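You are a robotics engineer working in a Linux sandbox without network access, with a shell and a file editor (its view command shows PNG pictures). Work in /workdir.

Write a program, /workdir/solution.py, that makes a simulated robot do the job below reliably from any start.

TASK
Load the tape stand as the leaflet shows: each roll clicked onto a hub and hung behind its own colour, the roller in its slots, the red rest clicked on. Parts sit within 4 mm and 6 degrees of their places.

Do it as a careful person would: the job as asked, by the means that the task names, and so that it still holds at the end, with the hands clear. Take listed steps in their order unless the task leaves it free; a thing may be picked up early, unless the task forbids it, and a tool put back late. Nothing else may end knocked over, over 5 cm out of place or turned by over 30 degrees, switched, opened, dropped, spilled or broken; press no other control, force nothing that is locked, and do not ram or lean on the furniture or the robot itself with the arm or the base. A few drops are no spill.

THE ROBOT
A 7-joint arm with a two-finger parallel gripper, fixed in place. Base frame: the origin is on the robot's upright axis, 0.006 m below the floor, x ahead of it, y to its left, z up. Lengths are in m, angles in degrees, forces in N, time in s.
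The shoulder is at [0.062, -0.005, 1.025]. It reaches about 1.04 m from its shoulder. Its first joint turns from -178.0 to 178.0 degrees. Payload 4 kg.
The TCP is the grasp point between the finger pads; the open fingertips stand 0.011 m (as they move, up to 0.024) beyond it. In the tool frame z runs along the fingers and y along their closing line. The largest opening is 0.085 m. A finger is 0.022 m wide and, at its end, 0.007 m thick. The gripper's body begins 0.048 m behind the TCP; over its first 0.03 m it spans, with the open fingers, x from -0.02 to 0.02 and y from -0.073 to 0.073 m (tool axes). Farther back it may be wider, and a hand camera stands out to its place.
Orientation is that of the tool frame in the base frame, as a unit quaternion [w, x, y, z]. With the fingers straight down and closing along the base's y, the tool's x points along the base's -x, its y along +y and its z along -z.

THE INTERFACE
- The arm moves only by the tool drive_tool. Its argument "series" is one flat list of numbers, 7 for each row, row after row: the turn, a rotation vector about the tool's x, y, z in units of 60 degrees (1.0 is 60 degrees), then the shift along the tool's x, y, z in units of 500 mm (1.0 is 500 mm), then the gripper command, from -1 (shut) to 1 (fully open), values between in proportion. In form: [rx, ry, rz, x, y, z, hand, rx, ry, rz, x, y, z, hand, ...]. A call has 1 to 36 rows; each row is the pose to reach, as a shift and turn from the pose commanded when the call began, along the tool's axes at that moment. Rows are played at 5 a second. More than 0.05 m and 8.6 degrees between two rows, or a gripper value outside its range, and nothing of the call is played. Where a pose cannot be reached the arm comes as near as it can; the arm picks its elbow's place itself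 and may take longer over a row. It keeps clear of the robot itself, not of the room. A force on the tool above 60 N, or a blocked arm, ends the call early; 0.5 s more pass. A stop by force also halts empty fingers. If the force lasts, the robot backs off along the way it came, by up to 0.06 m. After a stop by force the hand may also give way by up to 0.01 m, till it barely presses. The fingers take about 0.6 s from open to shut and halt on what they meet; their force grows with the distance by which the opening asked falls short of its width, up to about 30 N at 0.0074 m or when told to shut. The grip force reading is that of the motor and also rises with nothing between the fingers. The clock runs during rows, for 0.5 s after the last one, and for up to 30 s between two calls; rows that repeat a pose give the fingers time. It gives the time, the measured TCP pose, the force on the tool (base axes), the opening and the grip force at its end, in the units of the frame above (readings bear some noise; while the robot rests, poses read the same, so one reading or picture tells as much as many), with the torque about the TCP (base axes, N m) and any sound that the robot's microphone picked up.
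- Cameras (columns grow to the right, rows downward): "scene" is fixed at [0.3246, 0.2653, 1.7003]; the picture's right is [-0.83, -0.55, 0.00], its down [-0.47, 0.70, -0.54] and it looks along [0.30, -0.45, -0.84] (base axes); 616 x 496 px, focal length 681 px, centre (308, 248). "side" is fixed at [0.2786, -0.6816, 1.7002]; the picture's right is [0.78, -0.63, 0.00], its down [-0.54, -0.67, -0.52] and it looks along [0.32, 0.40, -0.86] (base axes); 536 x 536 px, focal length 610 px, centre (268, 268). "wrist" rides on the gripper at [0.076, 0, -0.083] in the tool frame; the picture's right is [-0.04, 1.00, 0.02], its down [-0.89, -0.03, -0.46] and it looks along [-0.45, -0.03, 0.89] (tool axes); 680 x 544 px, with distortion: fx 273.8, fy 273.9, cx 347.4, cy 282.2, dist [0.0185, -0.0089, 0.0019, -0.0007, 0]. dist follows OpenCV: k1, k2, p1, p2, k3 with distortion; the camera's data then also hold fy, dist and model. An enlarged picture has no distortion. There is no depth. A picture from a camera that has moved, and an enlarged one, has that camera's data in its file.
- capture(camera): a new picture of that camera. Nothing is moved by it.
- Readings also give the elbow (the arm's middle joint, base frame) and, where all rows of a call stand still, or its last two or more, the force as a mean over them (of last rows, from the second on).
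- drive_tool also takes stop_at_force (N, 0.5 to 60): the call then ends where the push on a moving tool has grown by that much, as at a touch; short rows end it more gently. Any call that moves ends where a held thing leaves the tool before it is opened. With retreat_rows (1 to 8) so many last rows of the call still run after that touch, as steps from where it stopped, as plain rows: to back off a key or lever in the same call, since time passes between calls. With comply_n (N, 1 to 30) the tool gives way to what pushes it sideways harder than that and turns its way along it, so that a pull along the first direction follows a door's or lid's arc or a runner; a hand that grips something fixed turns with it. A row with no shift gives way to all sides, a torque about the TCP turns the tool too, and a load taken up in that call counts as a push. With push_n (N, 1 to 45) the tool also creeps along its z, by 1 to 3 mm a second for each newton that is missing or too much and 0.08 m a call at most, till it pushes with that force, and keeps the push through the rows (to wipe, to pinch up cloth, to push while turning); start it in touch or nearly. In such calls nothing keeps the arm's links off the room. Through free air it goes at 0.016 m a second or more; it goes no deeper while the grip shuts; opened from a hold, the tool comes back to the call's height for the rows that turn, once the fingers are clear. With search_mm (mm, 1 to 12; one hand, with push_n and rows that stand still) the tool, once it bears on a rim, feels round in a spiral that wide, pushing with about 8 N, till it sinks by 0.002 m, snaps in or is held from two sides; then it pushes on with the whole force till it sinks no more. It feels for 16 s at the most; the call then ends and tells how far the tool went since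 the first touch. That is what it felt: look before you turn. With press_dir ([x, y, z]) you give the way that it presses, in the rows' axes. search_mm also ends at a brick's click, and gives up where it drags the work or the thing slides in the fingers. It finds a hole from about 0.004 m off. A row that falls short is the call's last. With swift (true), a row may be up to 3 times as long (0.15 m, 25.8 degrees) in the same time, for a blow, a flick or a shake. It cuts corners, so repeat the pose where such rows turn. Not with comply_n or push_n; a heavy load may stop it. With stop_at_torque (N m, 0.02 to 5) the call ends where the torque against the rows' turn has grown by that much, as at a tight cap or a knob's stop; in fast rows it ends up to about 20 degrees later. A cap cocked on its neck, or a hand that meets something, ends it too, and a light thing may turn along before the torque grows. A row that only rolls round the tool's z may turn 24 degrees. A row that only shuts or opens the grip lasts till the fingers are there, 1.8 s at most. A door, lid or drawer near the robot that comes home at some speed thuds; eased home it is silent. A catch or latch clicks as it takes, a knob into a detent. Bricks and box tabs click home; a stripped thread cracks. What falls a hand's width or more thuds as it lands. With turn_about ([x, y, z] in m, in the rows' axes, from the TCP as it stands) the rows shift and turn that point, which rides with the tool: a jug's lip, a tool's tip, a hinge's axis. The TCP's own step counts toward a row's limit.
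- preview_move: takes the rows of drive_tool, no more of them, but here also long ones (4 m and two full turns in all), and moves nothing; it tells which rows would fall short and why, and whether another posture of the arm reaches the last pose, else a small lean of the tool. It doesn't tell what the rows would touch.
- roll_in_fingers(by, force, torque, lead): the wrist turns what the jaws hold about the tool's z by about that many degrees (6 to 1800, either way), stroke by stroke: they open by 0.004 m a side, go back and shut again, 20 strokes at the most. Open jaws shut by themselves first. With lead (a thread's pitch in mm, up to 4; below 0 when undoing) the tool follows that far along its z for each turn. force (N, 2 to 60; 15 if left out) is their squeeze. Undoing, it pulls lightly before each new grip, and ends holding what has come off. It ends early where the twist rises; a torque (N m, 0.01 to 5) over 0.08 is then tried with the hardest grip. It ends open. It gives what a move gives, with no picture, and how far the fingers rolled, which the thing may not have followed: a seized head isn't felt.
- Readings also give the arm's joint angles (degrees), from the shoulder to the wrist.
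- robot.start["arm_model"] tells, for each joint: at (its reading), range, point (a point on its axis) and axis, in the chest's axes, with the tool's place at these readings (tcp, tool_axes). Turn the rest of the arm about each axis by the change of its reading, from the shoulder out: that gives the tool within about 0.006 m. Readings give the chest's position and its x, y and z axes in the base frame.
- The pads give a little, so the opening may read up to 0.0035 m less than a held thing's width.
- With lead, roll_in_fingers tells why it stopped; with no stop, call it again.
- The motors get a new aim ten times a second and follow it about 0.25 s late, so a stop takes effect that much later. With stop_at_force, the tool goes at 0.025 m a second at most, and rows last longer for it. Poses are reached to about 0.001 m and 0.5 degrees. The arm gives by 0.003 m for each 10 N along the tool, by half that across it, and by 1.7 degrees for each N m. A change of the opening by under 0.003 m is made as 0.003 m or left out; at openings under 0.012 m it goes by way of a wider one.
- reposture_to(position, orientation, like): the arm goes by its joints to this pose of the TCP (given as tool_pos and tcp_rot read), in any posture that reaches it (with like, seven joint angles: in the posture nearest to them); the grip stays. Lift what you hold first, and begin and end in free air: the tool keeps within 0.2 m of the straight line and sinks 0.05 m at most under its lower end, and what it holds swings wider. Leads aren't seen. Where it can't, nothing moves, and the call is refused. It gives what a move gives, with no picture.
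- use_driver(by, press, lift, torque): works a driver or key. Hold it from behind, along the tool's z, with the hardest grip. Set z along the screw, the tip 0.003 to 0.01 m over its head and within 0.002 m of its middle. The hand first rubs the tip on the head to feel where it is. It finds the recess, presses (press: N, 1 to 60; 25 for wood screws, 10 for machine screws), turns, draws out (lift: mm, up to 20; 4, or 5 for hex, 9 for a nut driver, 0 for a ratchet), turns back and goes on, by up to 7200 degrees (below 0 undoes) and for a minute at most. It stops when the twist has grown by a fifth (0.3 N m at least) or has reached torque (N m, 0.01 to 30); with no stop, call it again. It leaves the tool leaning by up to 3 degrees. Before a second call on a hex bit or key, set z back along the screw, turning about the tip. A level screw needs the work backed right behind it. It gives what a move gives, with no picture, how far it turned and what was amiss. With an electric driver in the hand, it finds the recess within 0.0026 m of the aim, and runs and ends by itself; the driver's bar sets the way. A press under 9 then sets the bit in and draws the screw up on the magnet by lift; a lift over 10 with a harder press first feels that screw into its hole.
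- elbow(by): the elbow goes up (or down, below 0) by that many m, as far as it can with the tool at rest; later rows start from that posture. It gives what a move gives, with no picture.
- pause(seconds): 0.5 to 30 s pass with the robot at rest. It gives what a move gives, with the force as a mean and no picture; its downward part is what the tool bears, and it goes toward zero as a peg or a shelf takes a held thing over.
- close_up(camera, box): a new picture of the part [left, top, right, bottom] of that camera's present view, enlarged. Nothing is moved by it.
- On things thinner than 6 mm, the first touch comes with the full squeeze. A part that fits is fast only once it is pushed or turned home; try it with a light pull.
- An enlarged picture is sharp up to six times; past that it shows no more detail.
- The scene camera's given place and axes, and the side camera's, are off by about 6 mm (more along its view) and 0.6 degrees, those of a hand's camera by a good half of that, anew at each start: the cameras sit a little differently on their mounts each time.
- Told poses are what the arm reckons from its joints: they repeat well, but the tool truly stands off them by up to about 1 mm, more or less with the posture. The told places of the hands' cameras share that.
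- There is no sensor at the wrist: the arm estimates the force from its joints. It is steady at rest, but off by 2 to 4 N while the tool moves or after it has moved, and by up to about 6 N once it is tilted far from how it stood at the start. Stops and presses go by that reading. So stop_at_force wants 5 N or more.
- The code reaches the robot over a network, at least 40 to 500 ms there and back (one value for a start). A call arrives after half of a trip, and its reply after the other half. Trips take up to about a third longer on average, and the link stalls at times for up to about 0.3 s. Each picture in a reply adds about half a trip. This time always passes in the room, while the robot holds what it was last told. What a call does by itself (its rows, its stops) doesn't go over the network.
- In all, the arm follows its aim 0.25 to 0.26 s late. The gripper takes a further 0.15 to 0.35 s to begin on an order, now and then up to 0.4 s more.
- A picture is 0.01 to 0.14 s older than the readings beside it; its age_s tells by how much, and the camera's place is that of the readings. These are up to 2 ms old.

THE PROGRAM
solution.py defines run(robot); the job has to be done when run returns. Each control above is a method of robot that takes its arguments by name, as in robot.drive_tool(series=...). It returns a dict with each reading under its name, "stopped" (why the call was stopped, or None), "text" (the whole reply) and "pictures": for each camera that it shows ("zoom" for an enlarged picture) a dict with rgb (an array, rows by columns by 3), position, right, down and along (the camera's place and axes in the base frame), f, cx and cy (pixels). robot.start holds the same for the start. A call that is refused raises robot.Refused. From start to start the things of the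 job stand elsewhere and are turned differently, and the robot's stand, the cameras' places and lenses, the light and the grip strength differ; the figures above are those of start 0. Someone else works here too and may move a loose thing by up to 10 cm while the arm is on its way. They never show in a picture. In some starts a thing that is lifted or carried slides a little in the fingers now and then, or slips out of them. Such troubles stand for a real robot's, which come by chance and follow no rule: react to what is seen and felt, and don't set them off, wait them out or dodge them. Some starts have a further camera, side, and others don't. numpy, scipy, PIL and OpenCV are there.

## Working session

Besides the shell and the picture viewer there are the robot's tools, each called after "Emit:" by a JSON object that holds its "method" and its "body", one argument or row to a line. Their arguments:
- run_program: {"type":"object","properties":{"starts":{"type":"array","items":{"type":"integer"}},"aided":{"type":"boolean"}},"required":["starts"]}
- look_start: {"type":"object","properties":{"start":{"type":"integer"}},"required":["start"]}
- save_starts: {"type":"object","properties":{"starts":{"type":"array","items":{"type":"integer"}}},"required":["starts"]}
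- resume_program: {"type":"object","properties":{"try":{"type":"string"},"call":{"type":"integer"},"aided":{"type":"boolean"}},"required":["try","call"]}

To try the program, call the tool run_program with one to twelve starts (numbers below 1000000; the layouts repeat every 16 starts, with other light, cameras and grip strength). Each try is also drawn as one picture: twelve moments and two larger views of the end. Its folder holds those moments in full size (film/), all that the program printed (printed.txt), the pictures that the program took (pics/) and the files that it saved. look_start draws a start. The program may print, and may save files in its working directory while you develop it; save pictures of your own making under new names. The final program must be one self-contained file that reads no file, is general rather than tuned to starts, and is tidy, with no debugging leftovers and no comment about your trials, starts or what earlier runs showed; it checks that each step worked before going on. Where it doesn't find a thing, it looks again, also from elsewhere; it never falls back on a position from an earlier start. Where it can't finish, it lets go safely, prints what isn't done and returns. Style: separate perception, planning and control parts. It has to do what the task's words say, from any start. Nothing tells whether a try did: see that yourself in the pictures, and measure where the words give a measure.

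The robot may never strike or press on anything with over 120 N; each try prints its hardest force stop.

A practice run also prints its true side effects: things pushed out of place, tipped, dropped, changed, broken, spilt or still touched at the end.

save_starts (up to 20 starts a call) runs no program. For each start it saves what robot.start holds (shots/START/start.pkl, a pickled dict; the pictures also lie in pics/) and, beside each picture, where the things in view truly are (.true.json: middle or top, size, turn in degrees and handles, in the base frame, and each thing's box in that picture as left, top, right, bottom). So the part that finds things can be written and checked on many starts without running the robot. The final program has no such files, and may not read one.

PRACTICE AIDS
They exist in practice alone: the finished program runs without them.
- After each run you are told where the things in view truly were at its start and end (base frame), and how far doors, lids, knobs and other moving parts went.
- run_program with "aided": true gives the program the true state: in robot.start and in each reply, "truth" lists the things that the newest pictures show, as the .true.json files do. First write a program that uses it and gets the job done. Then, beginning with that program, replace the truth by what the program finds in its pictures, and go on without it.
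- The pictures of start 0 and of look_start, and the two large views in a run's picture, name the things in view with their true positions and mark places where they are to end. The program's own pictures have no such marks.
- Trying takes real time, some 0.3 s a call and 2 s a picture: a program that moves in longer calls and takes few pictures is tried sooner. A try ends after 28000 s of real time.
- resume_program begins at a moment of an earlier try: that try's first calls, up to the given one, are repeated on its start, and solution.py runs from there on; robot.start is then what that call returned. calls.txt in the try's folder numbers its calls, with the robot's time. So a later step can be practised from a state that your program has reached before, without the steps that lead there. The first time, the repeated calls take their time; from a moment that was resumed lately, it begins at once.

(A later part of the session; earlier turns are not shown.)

Emit:
{"method": "run_program", "body": {
  "starts": [200,201,202,203,204,205,206,207,208,209,210,211]
}}

```text
start 200: the program ran to its end; ended at 880 s after 467 calls; force stops 0; side effects: none; picture: runs/033_start200/film.png
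truly, at the start (base frame, m): tape hub middle [0.61, -0.077, 0.876], turned -88.0 degrees; tape hub middle [0.608, 0.012, 0.876], turned -88.0 degrees; tape hub middle [0.605, 0.101, 0.876], turned -175.0 degrees; guide roller middle [0.613, -0.569, 0.865], turned 2.0 degrees; pink marking tape roll middle [0.718, 0.022, 0.86], turned -125.0 degrees; green marking tape roll middle [0.72, 0.098, 0.86], turned -116.0 degrees; orange marking tape roll middle [0.723, -0.08, 0.86], turned -74.0 degrees; red tape rest middle [0.733, -0.629, 0.858], turned 99.0 degrees; tape stand base middle [0.662, -0.274, 0.884], turned -88.0 degrees; tape stand parts board middle [0.678, -0.274, 0.85], turned -88.0 degrees
truly, at the end (base frame, m): tape hub middle [0.709, -0.34, 0.908], turned 2.0 degrees; tape hub middle [0.708, -0.272, 0.909], turned -178.0 degrees; tape hub middle [0.705, -0.205, 0.908], turned -178.0 degrees; guide roller middle [0.649, -0.275, 0.894], turned 2.0 degrees; pink marking tape roll middle [0.705, -0.205, 0.908], turned 2.0 degrees; green marking tape roll middle [0.708, -0.272, 0.909], turned -178.0 degrees; orange marking tape roll middle [0.709, -0.34, 0.908], turned 2.0 degrees; red tape rest middle [0.851, -0.609, 0.846], turned 94.0 degrees; tape stand base middle [0.662, -0.274, 0.884], turned -88.0 degrees; tape stand parts board middle [0.678, -0.274, 0.85], turned -88.0 degrees; tape stand leaflet middle [0.948, -0.258, 0.981], turned -88.0 degrees
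Trying again: the rest is not where it was.
Trying again: the rest could not go to its seat as it lay.
Trying again: the rest could not go to its seat as it lay.
Trying again: the rest could not go to its seat as it lay.
Trying again: the rest could not go to its seat as it lay.
Trying again: the rest could not go to its seat as it lay.
Trying again: the rest could not go to its seat as it lay.
Trying again: the rest could not go to its seat as it lay.
Trying again: the rest could not go to its seat as it lay.
Trying again: the rest could not go to its seat as it lay.
Trying again: the rest could not go to its seat as it lay.
Trying again: the rest could not go to its seat as it lay.
Trying again: the rest could not go to its seat as it lay.
Trying again: the rest could not go to its seat as it lay.
Trying again: the rest could not go to its seat as it lay.
Trying again: the rest could not go to its seat as it lay.
Trying again: the rest could not go to its seat as it lay.
Trying again: the rest could not go to its seat as it lay.
Trying again: the rest could not go to its seat as it lay.
Trying again: the rest could not go to its seat as it lay.
Trying again: the rest could not go to its seat as it lay.
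Trying again: the rest could not go to its seat as it lay.
Trying again: the rest could not go to its seat as it lay.
Trying again: the rest could not go to its seat as it lay.
Trying again: the rest could not go to its seat as it lay.
Trying again: the rest could not go to its seat as it lay.
Trying again: the rest could not go to its seat as it lay.
Trying again: the rest could not go to its seat as it lay.
Trying again: the rest could not go to its seat as it lay.
Trying again: the rest could not go to its seat as it lay.
Not done: rest.

start 201: the program ran to its end; ended at 495 s after 296 calls; force stops 0; side effects: none; picture: runs/033_start201/film.png
truly, at the start (base frame, m): tape hub middle [0.65, -0.084, 0.759], turned -97.0 degrees; tape hub middle [0.66, -0.008, 0.759], turned -97.0 degrees; tape hub middle [0.669, 0.068, 0.759], turned -97.0 degrees; guide roller middle [0.59, -0.504, 0.75], turned -7.0 degrees; pink marking tape roll middle [0.754, 0.067, 0.745], turned 100.0 degrees; green marking tape roll middle [0.756, -0.11, 0.745], turned -32.0 degrees; orange marking tape roll middle [0.765, -0.01, 0.745], turned 172.0 degrees; red tape rest middle [0.685, -0.509, 0.744], turned 46.0 degrees; tape stand base middle [0.67, -0.259, 0.766], turned -97.0 degrees
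truly, at the end (base frame, m): tape hub middle [0.701, -0.321, 0.787], turned -7.0 degrees; tape hub middle [0.708, -0.263, 0.787], turned -7.0 degrees; tape hub middle [0.716, -0.207, 0.787], turned -7.0 degrees; guide roller middle [0.658, -0.257, 0.774], turned -7.0 degrees; pink marking tape roll middle [0.716, -0.207, 0.787], turned 173.0 degrees; green marking tape roll middle [0.708, -0.263, 0.787], turned -7.0 degrees; orange marking tape roll middle [0.701, -0.321, 0.787], turned 173.0 degrees; red tape rest middle [0.63, -0.254, 0.778], turned -97.0 degrees; tape stand base middle [0.67, -0.259, 0.766], turned -97.0 degrees; tape stand parts board middle [0.683, -0.261, 0.737], turned -97.0 degrees; tape stand leaflet middle [0.939, -0.289, 0.852], turned -98.0 degrees
The tape stand is loaded.

start 202: the program ran to its end; ended at 514 s after 336 calls; force stops 0; side effects: none; picture: runs/033_start202/film.png
truly, at the start (base frame, m): tape hub middle [0.625, 0.173, 0.786], turned -80.0 degrees; tape hub middle [0.611, 0.251, 0.786], turned -80.0 degrees; tape hub middle [0.597, 0.33, 0.786], turned -5.0 degrees; guide roller middle [0.692, -0.261, 0.777], turned 10.0 degrees; pink marking tape roll middle [0.711, 0.261, 0.772], turned -103.0 degrees; green marking tape roll middle [0.685, 0.349, 0.772], turned 165.0 degrees; orange marking tape roll middle [0.75, 0.187, 0.772], turned 180.0 degrees; red tape rest middle [0.777, -0.272, 0.77], turned 69.0 degrees; tape stand base middle [0.697, 0.006, 0.793], turned -80.0 degrees; tape stand parts board middle [0.711, 0.008, 0.763], turned -80.0 degrees
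truly, at the end (base frame, m): tape hub middle [0.746, -0.045, 0.815], turned 10.0 degrees; tape hub middle [0.737, 0.014, 0.815], turned -170.0 degrees; tape hub middle [0.727, 0.072, 0.815], turned 10.0 degrees; guide roller middle [0.686, 0.003, 0.802], turned 10.0 degrees; pink marking tape roll middle [0.727, 0.072, 0.815], turned 10.0 degrees; green marking tape roll middle [0.737, 0.014, 0.815], turned -170.0 degrees; orange marking tape roll middle [0.746, -0.045, 0.815], turned -170.0 degrees; red tape rest middle [0.656, -0.001, 0.806], turned 100.0 degrees; tape stand base middle [0.697, 0.006, 0.793], turned -80.0 degrees; tape stand parts board middle [0.711, 0.008, 0.763], turned -80.0 degrees; tape stand leaflet middle [0.958, 0.06, 0.877], turned -81.0 degrees
Trying again: the pink is not where it was.
Trying again: the pink slipped out of the fingers.
Trying again: the rest slipped out of the fingers.
The tape stand is loaded.

start 203: the program ran to its end; ended at 496 s after 302 calls; force stops 0; side effects: none; picture: runs/033_start203/film.png
truly, at the start (base frame, m): tape hub middle [0.596, -0.158, 0.856], turned -52.0 degrees; tape hub middle [0.609, -0.074, 0.856], turned -99.0 degrees; tape hub middle [0.622, 0.011, 0.856], turned -120.0 degrees; guide roller middle [0.511, -0.622, 0.846], turned -9.0 degrees; pink marking tape roll middle [0.748, -0.019, 0.841], turned -77.0 degrees; green marking tape roll middle [0.709, -0.106, 0.841], turned 92.0 degrees; orange marking tape roll middle [0.706, -0.198, 0.841], turned -35.0 degrees; red tape rest middle [0.584, -0.714, 0.84], turned 29.0 degrees
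truly, at the end (base frame, m): tape hub middle [0.642, -0.423, 0.888], turned -9.0 degrees; tape hub middle [0.653, -0.36, 0.888], turned -9.0 degrees; tape hub middle [0.663, -0.296, 0.888], turned 171.0 degrees; guide roller middle [0.598, -0.35, 0.874], turned -9.0 degrees; pink marking tape roll middle [0.663, -0.296, 0.888], turned -9.0 degrees; green marking tape roll middle [0.653, -0.36, 0.888], turned 171.0 degrees; orange marking tape roll middle [0.642, -0.423, 0.888], turned -9.0 degrees; red tape rest middle [0.566, -0.346, 0.878], turned 81.0 degrees; tape stand base middle [0.61, -0.353, 0.864], turned -99.0 degrees; tape stand parts board middle [0.625, -0.356, 0.832], turned -99.0 degrees; tape stand leaflet middle [0.878, -0.507, 0.955], turned -96.0 degrees
Trying again: the pink is not where it was.
The tape stand is loaded.

start 204: the program ran to its end; ended at 560 s after 369 calls; force stops 0; side effects: none; picture: runs/033_start204/film.png
truly, at the start (base frame, m): tape hub middle [0.651, 0.065, 0.843], turned 20.0 degrees; tape hub middle [0.614, 0.169, 0.847], turned -85.0 degrees; tape hub middle [0.607, 0.251, 0.847], turned -85.0 degrees; guide roller middle [0.651, -0.363, 0.838], turned 5.0 degrees; pink marking tape roll middle [0.733, 0.269, 0.833], turned -19.0 degrees; green marking tape roll middle [0.746, 0.114, 0.833], turned -160.0 degrees; orange marking tape roll middle [0.716, 0.201, 0.833], turned -172.0 degrees; red tape rest middle [0.773, -0.408, 0.831], turned 44.0 degrees
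truly, at the end (base frame, m): tape hub middle [0.728, -0.148, 0.877], turned 5.0 degrees; tape hub middle [0.722, -0.085, 0.877], turned 5.0 degrees; tape hub middle [0.716, -0.024, 0.877], turned -175.0 degrees; guide roller middle [0.668, -0.09, 0.864], turned 5.0 degrees; pink marking tape roll middle [0.716, -0.024, 0.877], turned 5.0 degrees; green marking tape roll middle [0.722, -0.085, 0.877], turned 5.0 degrees; orange marking tape roll middle [0.728, -0.148, 0.877], turned -175.0 degrees; red tape rest middle [0.638, -0.094, 0.868], turned -85.0 degrees; tape stand base middle [0.681, -0.09, 0.855], turned -85.0 degrees; tape stand parts board middle [0.695, -0.089, 0.824], turned -85.0 degrees; tape stand leaflet middle [0.96, -0.149, 0.955], turned -86.0 degrees
Trying again: the green slipped out of the fingers.
The tape stand is loaded.

start 205: the program ran to its end; ended at 493 s after 279 calls; force stops 0; side effects: none; picture: runs/033_start205/film.png
truly, at the start (base frame, m): tape hub middle [0.57, -0.183, 0.691], turned -102.0 degrees; tape hub middle [0.586, -0.11, 0.691], turned -102.0 degrees; tape hub middle [0.601, -0.036, 0.691], turned -102.0 degrees; guide roller middle [0.478, -0.589, 0.682], turned -12.0 degrees; pink marking tape roll middle [0.663, -0.19, 0.678], turned 124.0 degrees; green marking tape roll middle [0.691, -0.036, 0.678], turned -178.0 degrees; orange marking tape roll middle [0.683, -0.116, 0.678], turned 17.0 degrees; red tape rest middle [0.571, -0.596, 0.676], turned -98.0 degrees; tape stand base middle [0.576, -0.356, 0.698], turned -102.0 degrees; tape stand parts board middle [0.589, -0.359, 0.67], turned -102.0 degrees
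truly, at the end (base frame, m): tape hub middle [0.602, -0.419, 0.719], turned -12.0 degrees; tape hub middle [0.613, -0.363, 0.719], turned -12.0 degrees; tape hub middle [0.624, -0.308, 0.719], turned -12.0 degrees; guide roller middle [0.565, -0.353, 0.706], turned -12.0 degrees; pink marking tape roll middle [0.624, -0.308, 0.719], turned 168.0 degrees; green marking tape roll middle [0.613, -0.363, 0.719], turned 168.0 degrees; orange marking tape roll middle [0.602, -0.419, 0.719], turned -12.0 degrees; red tape rest middle [0.537, -0.348, 0.71], turned -102.0 degrees; tape stand base middle [0.576, -0.356, 0.698], turned -102.0 degrees; tape stand parts board middle [0.589, -0.359, 0.67], turned -102.0 degrees; tape stand leaflet middle [0.843, -0.395, 0.775], turned -103.0 degrees
The tape stand is loaded.

start 206: the program ran to its end; ended at 473 s after 292 calls; force stops 0; side effects: none; picture: runs/033_start206/film.png
truly, at the start (base frame, m): tape hub middle [0.602, 0.004, 0.782], turned 100.0 degrees; tape hub middle [0.608, 0.091, 0.782], turned 73.0 degrees; tape hub middle [0.613, 0.178, 0.782], turned -43.0 degrees; guide roller middle [0.56, -0.475, 0.772], turned -4.0 degrees; pink marking tape roll middle [0.724, 0.069, 0.766], turned 155.0 degrees; green marking tape roll middle [0.713, -0.02, 0.766], turned -124.0 degrees; orange marking tape roll middle [0.708, 0.183, 0.766], turned -40.0 degrees; red tape rest middle [0.656, -0.554, 0.765], turned -138.0 degrees
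truly, at the end (base frame, m): tape hub middle [0.674, -0.261, 0.814], turned 176.0 degrees; tape hub middle [0.68, -0.196, 0.814], turned -4.0 degrees; tape hub middle [0.683, -0.13, 0.814], turned -4.0 degrees; guide roller middle [0.622, -0.192, 0.799], turned 176.0 degrees; pink marking tape roll middle [0.683, -0.13, 0.814], turned 176.0 degrees; green marking tape roll middle [0.68, -0.196, 0.814], turned 176.0 degrees; orange marking tape roll middle [0.674, -0.261, 0.814], turned -4.0 degrees; red tape rest middle [0.589, -0.19, 0.804], turned 86.0 degrees; tape stand base middle [0.635, -0.193, 0.79], turned -94.0 degrees; tape stand parts board middle [0.65, -0.194, 0.757], turned -94.0 degrees; tape stand leaflet middle [0.924, -0.186, 0.887], turned -96.0 degrees
The tape stand is loaded.

start 207: the program ran to its end; ended at 468 s after 271 calls; force stops 0; side effects: none; picture: runs/033_start207/film.png
truly, at the start (base frame, m): tape hub middle [0.576, 0.1, 0.776], turned -82.0 degrees; tape hub middle [0.564, 0.185, 0.776], turned -82.0 degrees; tape hub middle [0.551, 0.269, 0.776], turned -82.0 degrees; guide roller middle [0.633, -0.367, 0.766], turned 8.0 degrees; pink marking tape roll middle [0.711, 0.102, 0.761], turned -174.0 degrees; green marking tape roll middle [0.696, 0.194, 0.761], turned 55.0 degrees; orange marking tape roll middle [0.653, 0.307, 0.761], turned -113.0 degrees; red tape rest middle [0.795, -0.364, 0.76], turned -30.0 degrees; tape stand base middle [0.647, -0.081, 0.784], turned -82.0 degrees; tape stand parts board middle [0.662, -0.079, 0.752], turned -82.0 degrees
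truly, at the end (base frame, m): tape hub middle [0.699, -0.139, 0.808], turned 8.0 degrees; tape hub middle [0.69, -0.075, 0.808], turned -172.0 degrees; tape hub middle [0.68, -0.012, 0.808], turned -172.0 degrees; guide roller middle [0.634, -0.083, 0.794], turned 8.0 degrees; pink marking tape roll middle [0.68, -0.012, 0.808], turned -172.0 degrees; green marking tape roll middle [0.69, -0.075, 0.808], turned 8.0 degrees; orange marking tape roll middle [0.699, -0.139, 0.808], turned -172.0 degrees; red tape rest middle [0.603, -0.088, 0.798], turned -82.0 degrees; tape stand base middle [0.647, -0.081, 0.784], turned -82.0 degrees; tape stand parts board middle [0.662, -0.079, 0.752], turned -82.0 degrees; tape stand leaflet middle [0.921, -0.014, 0.879], turned -84.0 degrees
The tape stand is loaded.

start 208: the program ran to its end; ended at 553 s after 305 calls; force stops 0; side effects: none; picture: runs/033_start208/film.png
truly, at the start (base frame, m): tape hub middle [0.644, -0.155, 0.728], turned -96.0 degrees; tape hub middle [0.652, -0.081, 0.728], turned -96.0 degrees; tape hub middle [0.661, -0.007, 0.728], turned -176.0 degrees; guide roller middle [0.59, -0.565, 0.719], turned -6.0 degrees; pink marking tape roll middle [0.734, -0.169, 0.714], turned -99.0 degrees; green marking tape roll middle [0.744, -0.091, 0.714], turned 141.0 degrees; orange marking tape roll middle [0.779, -0.01, 0.714], turned -100.0 degrees; red tape rest middle [0.646, -0.628, 0.713], turned 63.0 degrees; tape stand base middle [0.665, -0.325, 0.734], turned -96.0 degrees; tape stand parts board middle [0.679, -0.327, 0.706], turned -96.0 degrees
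truly, at the end (base frame, m): tape hub middle [0.696, -0.385, 0.755], turned -6.0 degrees; tape hub middle [0.703, -0.329, 0.755], turned -6.0 degrees; tape hub middle [0.709, -0.273, 0.755], turned 174.0 degrees; guide roller middle [0.655, -0.324, 0.743], turned -6.0 degrees; pink marking tape roll middle [0.709, -0.273, 0.755], turned 174.0 degrees; green marking tape roll middle [0.703, -0.329, 0.755], turned 174.0 degrees; orange marking tape roll middle [0.696, -0.385, 0.755], turned -6.0 degrees; red tape rest middle [0.626, -0.321, 0.746], turned 84.0 degrees; tape stand base middle [0.666, -0.325, 0.734], turned -96.0 degrees; tape stand parts board middle [0.679, -0.327, 0.706], turned -96.0 degrees; tape stand leaflet middle [0.924, -0.285, 0.811], turned -100.0 degrees
The tape stand is loaded.

start 209: the program ran to its end; ended at 450 s after 282 calls; force stops 0; side effects: none; picture: runs/033_start209/film.png
truly, at the start (base frame, m): tape hub middle [0.532, -0.144, 0.874], turned -99.0 degrees; tape hub middle [0.546, -0.06, 0.874], turned -99.0 degrees; tape hub middle [0.559, 0.023, 0.874], turned -99.0 degrees; guide roller middle [0.448, -0.602, 0.865], turned -9.0 degrees; pink marking tape roll middle [0.617, -0.152, 0.859], turned 35.0 degrees; green marking tape roll middle [0.659, -0.09, 0.859], turned 108.0 degrees; orange marking tape roll middle [0.68, 0.026, 0.859], turned 112.0 degrees; red tape rest middle [0.562, -0.648, 0.858], turned -97.0 degrees
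truly, at the end (base frame, m): tape hub middle [0.578, -0.407, 0.905], turned -9.0 degrees; tape hub middle [0.589, -0.342, 0.905], turned -9.0 degrees; tape hub middle [0.599, -0.28, 0.905], turned 171.0 degrees; guide roller middle [0.534, -0.335, 0.891], turned 171.0 degrees; pink marking tape roll middle [0.599, -0.28, 0.905], turned -9.0 degrees; green marking tape roll middle [0.589, -0.342, 0.905], turned 171.0 degrees; orange marking tape roll middle [0.578, -0.407, 0.905], turned 171.0 degrees; red tape rest middle [0.502, -0.329, 0.896], turned -99.0 degrees; tape stand base middle [0.546, -0.337, 0.882], turned -99.0 degrees; tape stand parts board middle [0.561, -0.339, 0.85], turned -99.0 degrees; tape stand leaflet middle [0.823, -0.414, 0.986], turned -102.0 degrees
The tape stand is loaded.

start 210: the program ran to its end; ended at 460 s after 289 calls; force stops 0; side effects: none; picture: runs/033_start210/film.png
truly, at the start (base frame, m): tape hub middle [0.57, 0.075, 0.872], turned -86.0 degrees; tape hub middle [0.564, 0.16, 0.872], turned -86.0 degrees; tape hub middle [0.557, 0.244, 0.872], turned -86.0 degrees; guide roller middle [0.596, -0.394, 0.862], turned 4.0 degrees; pink marking tape roll middle [0.693, 0.074, 0.857], turned 110.0 degrees; green marking tape roll middle [0.675, 0.182, 0.857], turned 8.0 degrees; orange marking tape roll middle [0.664, 0.255, 0.857], turned -121.0 degrees; red tape rest middle [0.699, -0.439, 0.855], turned 103.0 degrees; tape stand base middle [0.629, -0.111, 0.88], turned -86.0 degrees; tape stand parts board middle [0.644, -0.11, 0.848], turned -86.0 degrees
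truly, at the end (base frame, m): tape hub middle [0.677, -0.171, 0.903], turned 5.0 degrees; tape hub middle [0.672, -0.107, 0.903], turned -176.0 degrees; tape hub middle [0.667, -0.044, 0.903], turned -175.0 degrees; guide roller middle [0.617, -0.111, 0.889], turned 4.0 degrees; pink marking tape roll middle [0.667, -0.044, 0.903], turned -175.0 degrees; green marking tape roll middle [0.672, -0.107, 0.903], turned 4.0 degrees; orange marking tape roll middle [0.677, -0.171, 0.903], turned -175.0 degrees; red tape rest middle [0.584, -0.114, 0.893], turned 94.0 degrees; tape stand base middle [0.629, -0.111, 0.88], turned -86.0 degrees; tape stand parts board middle [0.644, -0.11, 0.848], turned -86.0 degrees; tape stand leaflet middle [0.921, -0.093, 0.994], turned -90.0 degrees
The tape stand is loaded.

start 211: the program ran to its end; ended at 578 s after 353 calls; force stops 0; side effects: none; picture: runs/033_start211/film.png
truly, at the start (base frame, m): tape hub middle [0.589, -0.037, 0.75], turned -113.0 degrees; tape hub middle [0.568, 0.067, 0.749], turned 42.0 degrees; tape hub middle [0.591, 0.111, 0.75], turned -91.0 degrees; guide roller middle [0.575, -0.447, 0.741], turned -1.0 degrees; pink marking tape roll middle [0.699, -0.062, 0.736], turned 101.0 degrees; green marking tape roll middle [0.68, 0.044, 0.736], turned 134.0 degrees; orange marking tape roll middle [0.688, 0.116, 0.736], turned -47.0 degrees; red tape rest middle [0.679, -0.478, 0.735], turned -131.0 degrees; tape stand base middle [0.626, -0.204, 0.756], turned -91.0 degrees; tape stand parts board middle [0.639, -0.204, 0.728], turned -91.0 degrees
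truly, at the end (base frame, m): tape hub middle [0.664, -0.26, 0.777], turned 179.0 degrees; tape hub middle [0.664, -0.204, 0.777], turned 180.0 degrees; tape hub middle [0.665, -0.148, 0.777], turned 179.0 degrees; guide roller middle [0.615, -0.204, 0.765], turned -1.0 degrees; pink marking tape roll middle [0.665, -0.148, 0.777], turned 179.0 degrees; green marking tape roll middle [0.664, -0.204, 0.777], turned 180.0 degrees; orange marking tape roll middle [0.664, -0.26, 0.777], turned -1.0 degrees; red tape rest middle [0.587, -0.203, 0.768], turned -91.0 degrees; tape stand base middle [0.626, -0.204, 0.756], turned -91.0 degrees; tape stand parts board middle [0.639, -0.204, 0.728], turned -91.0 degrees; tape stand leaflet middle [0.899, -0.306, 0.839], turned -93.0 degrees
Trying again: the roller slipped out of the fingers.
The tape stand is loaded.
```

View /workdir/runs/033_start200/film.png

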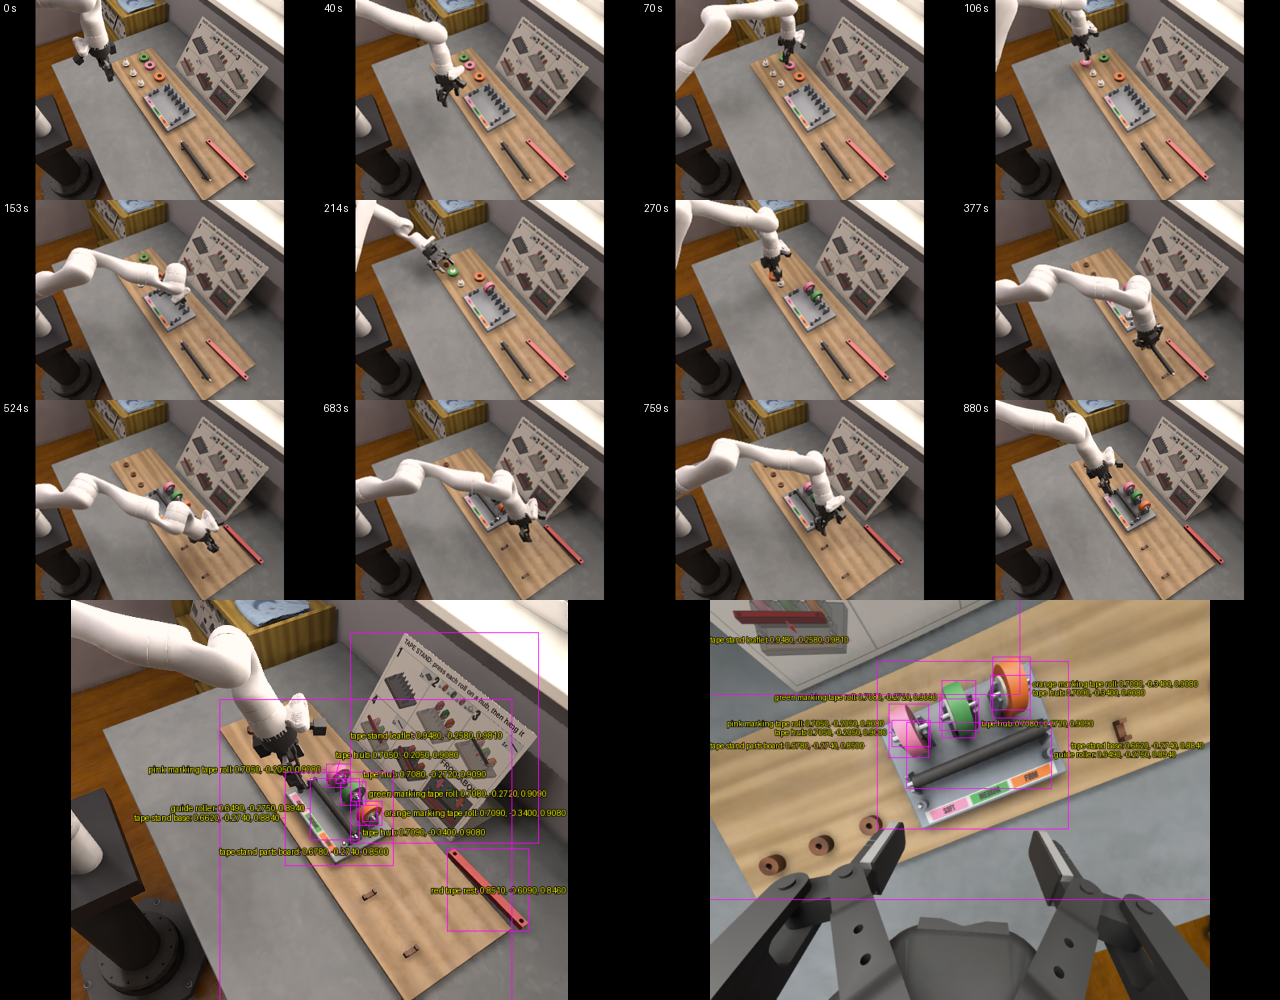

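```bash
cd /workdir && cp solution.py /tmp/solution_033.py && cp -r src /tmp/src_033 && cat src/e_planning.py; ls runs/033_start200; ls runs/033_start200/pics | tail -5
```

```text
# ======================================================================================
# Planning
# ======================================================================================

# ---- The arm's reach, with the elbow upright ----

SHOULDER = np.array([0.06, 0, 1.025])
UPPER_ARM, FOREARM, WRIST_TO_TCP = 0.4208, 0.3143, 0.3096

# For some joints: the lowest angle used, the comfortable range, and the highest angle used.
JOINT_RANGES = {3: (16, 42, 120, 140), 4: (-160, -120, 120, 160),
                5: (12, 30, 98, 113), 6: (-163, -125, 125, 163)}


def joints_for(tools):
    """The joint angles for each of some tool poses, given as matrices."""
    tools = np.reshape(tools, (-1, 4, 4))
    wrist = tools[:, :3, 3] - WRIST_TO_TCP * tools[:, :3, 2] - SHOULDER
    span = np.linalg.norm(wrist, axis=1)
    bend = np.arccos(np.clip((span ** 2 - UPPER_ARM ** 2 - FOREARM ** 2)
                             / (2 * UPPER_ARM * FOREARM), -1, 1))
    pan = np.arctan2(wrist[:, 1], wrist[:, 0])
    pitch = np.arccos(wrist[:, 2] / span) - np.arctan2(FOREARM * np.sin(bend),
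                                                       UPPER_ARM + FOREARM * np.cos(bend))
    forearm = Rotation.from_euler("ZY", np.c_[pan, pitch + bend])
    W = forearm.inv().as_matrix() @ tools[:, :3, :3] @ turn(Z, 180)
    return np.degrees(np.c_[pan, pitch, 0 * pan, bend, -np.arctan2(W[:, 1, 2], W[:, 0, 2]),
                            np.arccos(np.clip(W[:, 2, 2], -1, 1)),
                            -np.arctan2(W[:, 2, 1], -W[:, 2, 0])])


def tool_for(q):
    upper = turn(Z, q[0]) @ turn(Y, q[1])
    lower = upper @ turn(Z, -q[2]) @ turn(Y, q[3])
    R = lower @ turn(Z, -q[4]) @ turn(Y, q[5]) @ turn(Z, 180 - q[6])
    return Pose(R, SHOULDER + (UPPER_ARM * upper + FOREARM * lower + WRIST_TO_TCP * R) @ Z)


def strain(tools, shift=0):
    """The cost of each tool pose: none in the joints' middle ranges, infinite out of reach."""
    tools = np.array(tools).reshape(-1, 4, 4)
    tools[:, :3, 3] += shift
    q, cost = joints_for(tools), 0
    # A wrist that is bent backward straightens as the hand rises, so its bend counts less.
    q[:, 5] *= np.sin(np.radians(np.maximum(abs(q[:, 4]), 90))) ** 2
    for joint, (lowest, low, high, highest) in JOINT_RANGES.items():
        excess = np.maximum((low - q[:, joint]) / (low - lowest),
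                            (q[:, joint] - high) / (highest - high))
        cost = cost + np.where(excess < 1, np.maximum(excess, 0) ** 2, np.inf)
    return cost


# ---- Room for the hand ----

APPROACH, HOVER, LIFT = 0.055, 0.045, 0.03


class Room:
    """Tells how much room there is among the known things, leaving out one loose part."""

    def __init__(self, scene, but=None):
        self.scene = scene
        self.cloud = np.vstack([thing.cloud() for thing in scene.things(but)])

    def around(self, thing):
        corners = thing.corners()
        near = ((self.cloud > corners.min(0) - 0.03) & (self.cloud < corners.max(0) + 0.03)).all(1)
        return min(thing.distance(self.cloud[near]).min(initial=0.03),
                   self.scene.backdrop.distance(corners).min())

    def under(self, hand):
        """The hand's room over the ground, less a margin that grows away from the fingertips."""
        margin = 0.04 * MM * np.maximum(-hand.shape.corners()[:, 2], 0)
        return (self.scene.ground.distance(hand.corners()) - margin).min()

    def crowding(self, tool, width, opening):
        """The cost of the hand's coming in along its fingers and closing on a width."""
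        hands = [hand_at(tool, width)] + [hand_at(tool.shifted(-back * tool.z), opening)
                                          for back in (0, 0.015, 0.035, APPROACH)]
        if min(self.under(hand) for hand in hands[:2]) < 0.001:
            return np.inf
        gap = 0.008
        for hand in hands:
            gap = min(gap, self.around(hand))
            if gap < 0.001:
                return np.inf
        return ((0.008 - gap) / 0.005) ** 2


def raised(tool, load, height):
    """The pose lifted till the hand and its load are over a height, and drawn back
    toward the robot as far as its reach asks."""
    things = carried(tool, load)
    lift = max(0, height - min(thing.bottom() for thing in things))
    inward = unit(level(SHOULDER - tool.p + WRIST_TO_TCP * tool.z))
    shifts = lift * Z + np.outer(np.linspace(0, lift, 9), inward)
    costs = strain([tool.matrix()] * len(shifts), shifts) + np.linspace(0, 2, 9)
    return tool.shifted(shifts[costs.argmin()])


def carried(tool, load):
    """The hand at a pose, and the load that it holds there."""
    return [hand_at(tool, 0.07)] + ([load.at(tool @ load.pose)] if load else [])


def plan_route(scene, start, goal, load):
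    """Postures to pass by the joints, from above the start to above the goal."""
    room, board = Room(scene), scene.stand.pose.p[2]

    def is_clear(a, b):
        steps = 2 + int(abs(b - a).max() / 4 + abs(b - a)[:4].max() / 1.5)
        return all(thing.bottom() > board + 0.045 and room.around(thing) > 0.014
                   for q in np.linspace(a, b, steps) for thing in carried(tool_for(q), load))

    for height in board + np.array([0.06, 0.08, 0.1, 0.12, 0.15, 0.19, 0.24]):
        a, b = joints_for([raised(end, load, height).matrix() for end in (start, goal)])
        middle = tool_for((a + b) / 2)
        detours = [joints_for(raised(middle.shifted(-back * X), load, height).matrix())[0]
                   for back in (0, 0.06, 0.14)]
        for route in [[a, b]] + [[a, via, b] for via in detours]:
            if all(is_clear(*leg) for leg in zip(route, route[1:])):
                return route
    return None


def plan_view(scene, bracket, point, distance, twist=0, slant=0):
    """A tool pose from which the camera sees a point past the fingers. It is twisted and
    slanted about as asked, and leans toward the robot as far as the reach calls for."""
    room, tools, costs = Room(scene), [], []
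    outward = turn(Z, heading(point - SHOULDER))
    for lean, roll in itertools.product(range(-30, 66, 5), range(-120, 121, 15)):
        sight = outward @ turn(Y, -lean) @ turn(Z, roll) @ turn(Y, -slant)
        R = sight @ turn(Y, -10) @ DOWN
        tools.append(Pose(R, point + distance * sight @ Z - R @ bracket.p))
        costs.append((lean / 25) ** 2 + ((roll - twist) / 40) ** 2)
    costs = costs + strain([tool.matrix() for tool in tools])
    for i in np.argsort(costs)[:np.isfinite(costs).sum()]:
        hand = hand_at(tools[i], FULL_OPENING)
        if min(room.around(hand), room.under(hand)) > 0.018:
            return tools[i]
    return None


# ---- Grips ----

Hold = namedtuple("Hold", "hand width cost")  # hand: the tool's pose in the part's frame
Stance = namedtuple("Stance", "cost tool opening hold skew")


def hand_across(width, lean, lowest=None, along=0, short=0):
    """The tool closed along y on a width, leaning about y, its fingertips down to a level."""
    sine, cosine = abs(np.sin(np.radians(lean))), np.cos(np.radians(lean))
    past = 0.007 + 0.004 * sine ** 2 - short
    height = 0 if lowest is None else lowest + past * cosine + 0.011 * sine
    R = turn(Y, -lean) @ DOWN
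    return Pose(R, (along, 0, height) - (fingertip(width) - past) * R[:, 2])


# In the rest's frame: axes with x along it and z up, as it lies on its face or on its side.
ON_FACE, ON_SIDE = Pose(turn(Z, 90)), Pose(turn(Y, 90) @ turn(Z, 90))


def bar_holds(kind, scale):
    """A bar is held deep, and a little toward the camera, which then sees that end of it."""
    wide, high = 2 * BAR_HALF_WIDTH * scale, 2 * REST_HALF_HEIGHT * scale
    sections = {"roller": [(Pose(turn(Y, 90)), wide, wide)],
                "rest": [(ON_FACE, wide, high), (ON_SIDE, high, wide)]}[kind]
    for (axes, width, height), lean, along in itertools.product(
            sections, (-10, 0, 10, 20, 30, 40, 48, 54, 60), (-80, -60, -40, -20, 0, 20, 40, 65)):
        cost = ((along - 20) / 35) ** 2 + ((lean - 10) / 60) ** 2
        for over in (-0.0015, 0.0022, 0.005) if along + 2 * lean >= 20 else ():
            hand = hand_across(width, lean, over - height / 2, along * scale)
            yield Hold(axes @ hand, width, cost + 140 * (over + 0.0015))


def round_holds(kind, scale):
    """Holds across a diameter. An awkward hub may also be held by its flange or its axle,
    and an awkward roll by its faces."""
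    width = 2 * scale * (BARREL_RADIUS if kind == "hub" else ROLL_RADIUS)
    lowest = 0.0025 - ROLL_HALF * scale
    if kind == "spool":
        leans = (20, 50, 55, 60, 64, 66, 68, 70, 75, *range(80, 131, 10), 160)
        for lean, side, short in itertools.product(leans, (1, -1), (0, 0.004)):
            yield Hold(hand_across(width, side * lean, short=short), width,
                       200 * short + 0.4 * (side < 0))
    else:
        for lean in (-45, -30, -20, -10, 0, 10, 20, 30, 45, 60):
            yield Hold(hand_across(width, lean, lowest), width, (lean / 40) ** 2)
    if kind == "hub":
        for lean in (75, 90, 100):
            yield Hold(hand_across(width, lean, lowest, short=0.005), width, 2)
        width, flange = 2 * FLANGE_RADIUS * scale, Pose(p=(0, 0, -11 * scale))
        for lean in (75, 90, 105, 130):
            yield Hold(flange @ hand_across(width, lean, short=0.004), width, 2)
        width = 2 * AXLE_RADIUS * scale
        for lean in (50, 72, 90):
            hand = hand_across(width, lean, FLANGE_BACK * scale + 0.0015, short=0.004)
            yield Hold(Pose(turn(Y, 180)) @ hand, width, 3)
    else:
        width = 2 * ROLL_HALF * scale
        for side in (90, -90):
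            hand = hand_across(width, 0, FLANGE_RADIUS * scale + 0.0015)
            yield Hold(Pose(turn(X, side)) @ hand, width, 6)


@lru_cache(maxsize=None)
def symmetries(kind):
    """The turns that leave a kind of part as it is, as matrices."""
    step = {"roll": 15, "hub": 15, "spool": 5, "roller": 5, "rest": 180}[kind]
    flips = (0,) if kind in ("hub", "spool") else (0, 180)
    return np.array([Pose(turn(Y, flip) @ turn(Z, degrees)).matrix()
                     for flip in flips for degrees in range(0, 360, step)])


def stances(kind, poses, hold, rise, near=None, skews=(0,)):
    """The tool poses in reach that have a hold on a part at one of some poses, best first.
    With a skew, the jaws come down askew of a bar and turn it as they close."""
    frames = np.array([pose.matrix() for pose in poses])
    ways = (frames[:, None] @ symmetries(kind)).reshape(-1, 4, 4)
    square, heights = ways @ hold.hand.matrix(), ways[:, 2, 3] - ways[:, 2, 3].min()
    square, heights = (a[square[:, 2, 2] < -0.3] for a in (square, heights))
    found = []
    for skew in skews if len(square) else ():
        tools = square.copy()
        tools[:, :3, :3] = turn(Z, skew) @ square[:, :3, :3]
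        tools[:, :3, 3] += (square - tools)[:, :3, :3] @ PADS
        costs = np.max([strain(tools, shift) for shift in
                        (0, rise * Z, -APPROACH * tools[:, :3, 2])], axis=0)
        costs += 2 * (1 + tools[:, 2, 2]) + 2 * tools[:, 2, 1] ** 2 + abs(skew) / 10
        costs += 0.1 * (1 - tools[:, 0, 0]) + heights / 0.004
        if near is not None:
            costs += 2 * np.linalg.norm(tools[:, :3, :3] - near.R, axis=(1, 2))
        slant = np.radians(abs(skew))
        across = hold.width / np.cos(slant) + 0.032 * np.tan(slant)
        for i in np.flatnonzero(np.isfinite(costs)):
            tool = Pose(tools[i, :3, :3], tools[i, :3, 3])
            found += [Stance(costs[i] + extra, tool, min(across + play, FULL_OPENING), hold, skew)
                      for play, extra in ((0.014, 0), (0.007, 0.7))]
    return sorted(found, key=lambda stance: stance.cost)


def roomiest(room, options, part=None):
    """The best of some stances once their crowding counts. A part to be picked up
    needs room to swing in line with the jaws."""
    best = Stance(np.inf, None, None, None, 0)
    for stance in options:
        if stance.cost >= best.cost:
            break
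        cost = stance.cost + room.crowding(stance.tool, stance.hold.width, stance.opening)
        if cost < best.cost and (part is None or swings_freely(room, part, stance)):
            best = stance._replace(cost=cost)
    return best


def swings_freely(room, part, stance):
    needed = min(0.002, room.around(part) - 0.001) if stance.skew else 0
    angles = np.linspace(0, stance.skew, 1 + abs(stance.skew) // 5)[1:]
    return all(room.around(swung) > needed
               for swung in swivelled(part, stance.tool.out(PADS), angles))


def plan_grip(scene, part, targets):
    """The stance in which to take a part so that it can be put at one of some poses."""
    room, options = Room(scene, part), []
    skews = (0, 15, -15, 30, -30, 45, -45, 57, -57) if part.kind in BARS else (0,)
    for hold in (bar_holds if part.kind in BARS else round_holds)(part.kind, part.scale):
        picks = stances(part.kind, [part.pose], hold, LIFT, skews=skews)
        places = stances(part.kind, targets, hold, HOVER) if picks else []
        if places:
            options.append((hold.cost + picks[0].cost + places[0].cost, hold, picks, places))
    best, lowest = None, np.inf
    for bound, hold, picks, places in sorted(options, key=lambda option: option[0]):
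        if bound >= lowest:
            break
        pick = roomiest(room, picks, part)
        cost = hold.cost + pick.cost + (roomiest(room, places).cost if pick.tool else 0)
        if cost < lowest:
            best, lowest = pick, cost
    return best


def plan_placing(scene, load, width, targets, near=None):
    """The stance that puts the held load at one of some poses."""
    hold = Hold(load.pose.inverse(), width, 0)
    best = roomiest(Room(scene), stances(load.kind, targets, hold, HOVER, near))
    return best if best.tool else None


def plan_letting_go(load, width, point):
    """An upright stance with the load's lowest point at a point, however it is held."""
    tool = Pose(turn(Z, heading(point)) @ DOWN, point)
    rise = point[2] - min(thing.bottom() for thing in carried(tool, load))
    return Stance(0, tool.shifted(rise * Z), min(width + 0.014, FULL_OPENING), None, 0)


def plan_tamping(scene, part):
    """The stance in which the fingertips rest on top of a part, to press it home."""
    opening, top, axes = {"roll": (34 * part.scale, ROLL_HALF, Pose()),
                          "rest": (0.0, REST_HALF_HEIGHT, ON_FACE)}[part.kind]
    options = []
    for lean in (0, 8, -8, 16):
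        hold = Hold(axes @ hand_across(opening, lean, top * part.scale), opening, abs(lean) / 8)
        options += [stance._replace(cost=stance.cost + hold.cost, opening=opening)
                    for stance in stances(part.kind, [part.pose], hold, LIFT)]
    best = roomiest(Room(scene, part), sorted(options, key=lambda stance: stance.cost))
    return best if best.tool else None


def plan_tipping(scene, rest):
    """For a rest that lies on its side: the tool's pose with the shut fingertips on one
    upper edge, and the arc along which they roll it onto its face."""
    room, options, bite = Room(scene, rest), [], 0.004
    height, width = 2 * BAR_HALF_WIDTH * rest.scale, 2 * REST_HALF_HEIGHT * rest.scale

    def way(stance):
        return unit(level(rest.pose.z) * rest.pose.into(stance.tool.p)[2])

    def falls_freely(stance):
        beside = rest.at(rest.pose.shifted(height * way(stance)))
        on_a_top = abs(rest.pose.y[2]) < 0.01 and abs(scene.gap_under(beside)) < 0.002
        return on_a_top and room.around(beside) > 0.002

    for lean, side in itertools.product((0, 10, 20, 30), (1, -1)):
        hand = hand_across(0, lean, height / 2).shifted(side * (width / 2 - bite + FINGER) * Y)
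        options += filter(falls_freely,
                          stances("rest", [rest.pose], Hold(ON_SIDE @ hand, 0, 0), LIFT))
    best = roomiest(room, sorted((stance._replace(opening=0) for stance in options),
                                 key=lambda stance: stance.cost))
    if best.tool is None:
        return None
    spoke, axis = height * Z - bite * way(best), np.cross(Z, way(best))
    return best.tool, [turn(axis, degrees) @ spoke for degrees in range(0, 61, 10)]


# ---- Where parts go ----

class Seat(namedtuple("Seat", "anchor axes middle entry")):
    """A part's place on another thing, and the height over it at which they engage (mm)."""

    @property
    def pose(self):
        return Pose(self.anchor.pose.R @ self.axes, self.anchor.out(self.middle))


def seat_on_stand(scene, name):
    if name == "rest":
        return Seat(scene.stand, np.eye(3), (PIN_X, 0, POST_TOP + REST_HALF_HEIGHT), 8)
    if name == "roller":
        return Seat(scene.stand, turn(X, 90), (ROLLER_X, 0, ROLLER_Z), 14)
    y = BAY_PITCH * (1 - scene.bay_colours.index(name))
    return Seat(scene.stand, turn(X, 90), (BAY_X, y, BAY_Z), 28)


def seat_on_hub(hub):
    return Seat(hub, np.eye(3), (0, 0, 0), 20)


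def seat_in_socket(socket):
    return Seat(socket, np.eye(3), (0, 0, SOCKET_TOP + FLANGE_BACK + 0.3), 12)


def free_places(scene, part, handy=False):
    """Poses in which to let a part go on the board, nearby and well clear of other things."""
    room, places = Room(scene, part), []
    ways = LAID_OUT[part.kind] + ([] if handy else LET_GO[part.kind])
    drops = (0,) if handy else (0, 0.003, 0.007)
    spots = [scene.stand.out((x, y, 0)) for x in range(-90, 91, 30)
             for y in range(-360, 361, 40) if abs(y) > 150]
    spots.sort(key=lambda spot: length(spot - part.pose.p) + 2 * length(spot - SHOULDER))
    for spot in spots:
        for (R, height), yaw in itertools.product(ways, range(0, 360, 45)):
            lying = part.at(Pose(scene.stand.pose.R @ turn(Z, yaw) @ R,
                                 spot + height * part.scale * Z))
            x, y, _ = scene.stand.into(lying.corners()).T
            on_board = BOARD_X[0] + 20 < x.min() and abs(y).max() < BOARD_Y[1] - 10
            if on_board and room.around(lying) > 0.022:
                places += [lying.pose.shifted(drop * Z) for drop in drops]
        if len(places) >= 100 * len(ways):
            break
    return places


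def handy_places(scene, part, goal):
    """Free places in which a part ends up such that it can go to a goal with one grip."""
    places = free_places(scene, part, handy=True)
    if part.kind not in ("hub", "spool"):
        return places
    return list(itertools.islice((pose for pose in places
                                  if plan_grip(scene, part.at(pose), [goal])), 12))
calls.txt
film
film.png
pics
printed.txt
solution.py
518_zoom.png
519_zoom.json
519_zoom.png
520_zoom.json
520_zoom.png
```

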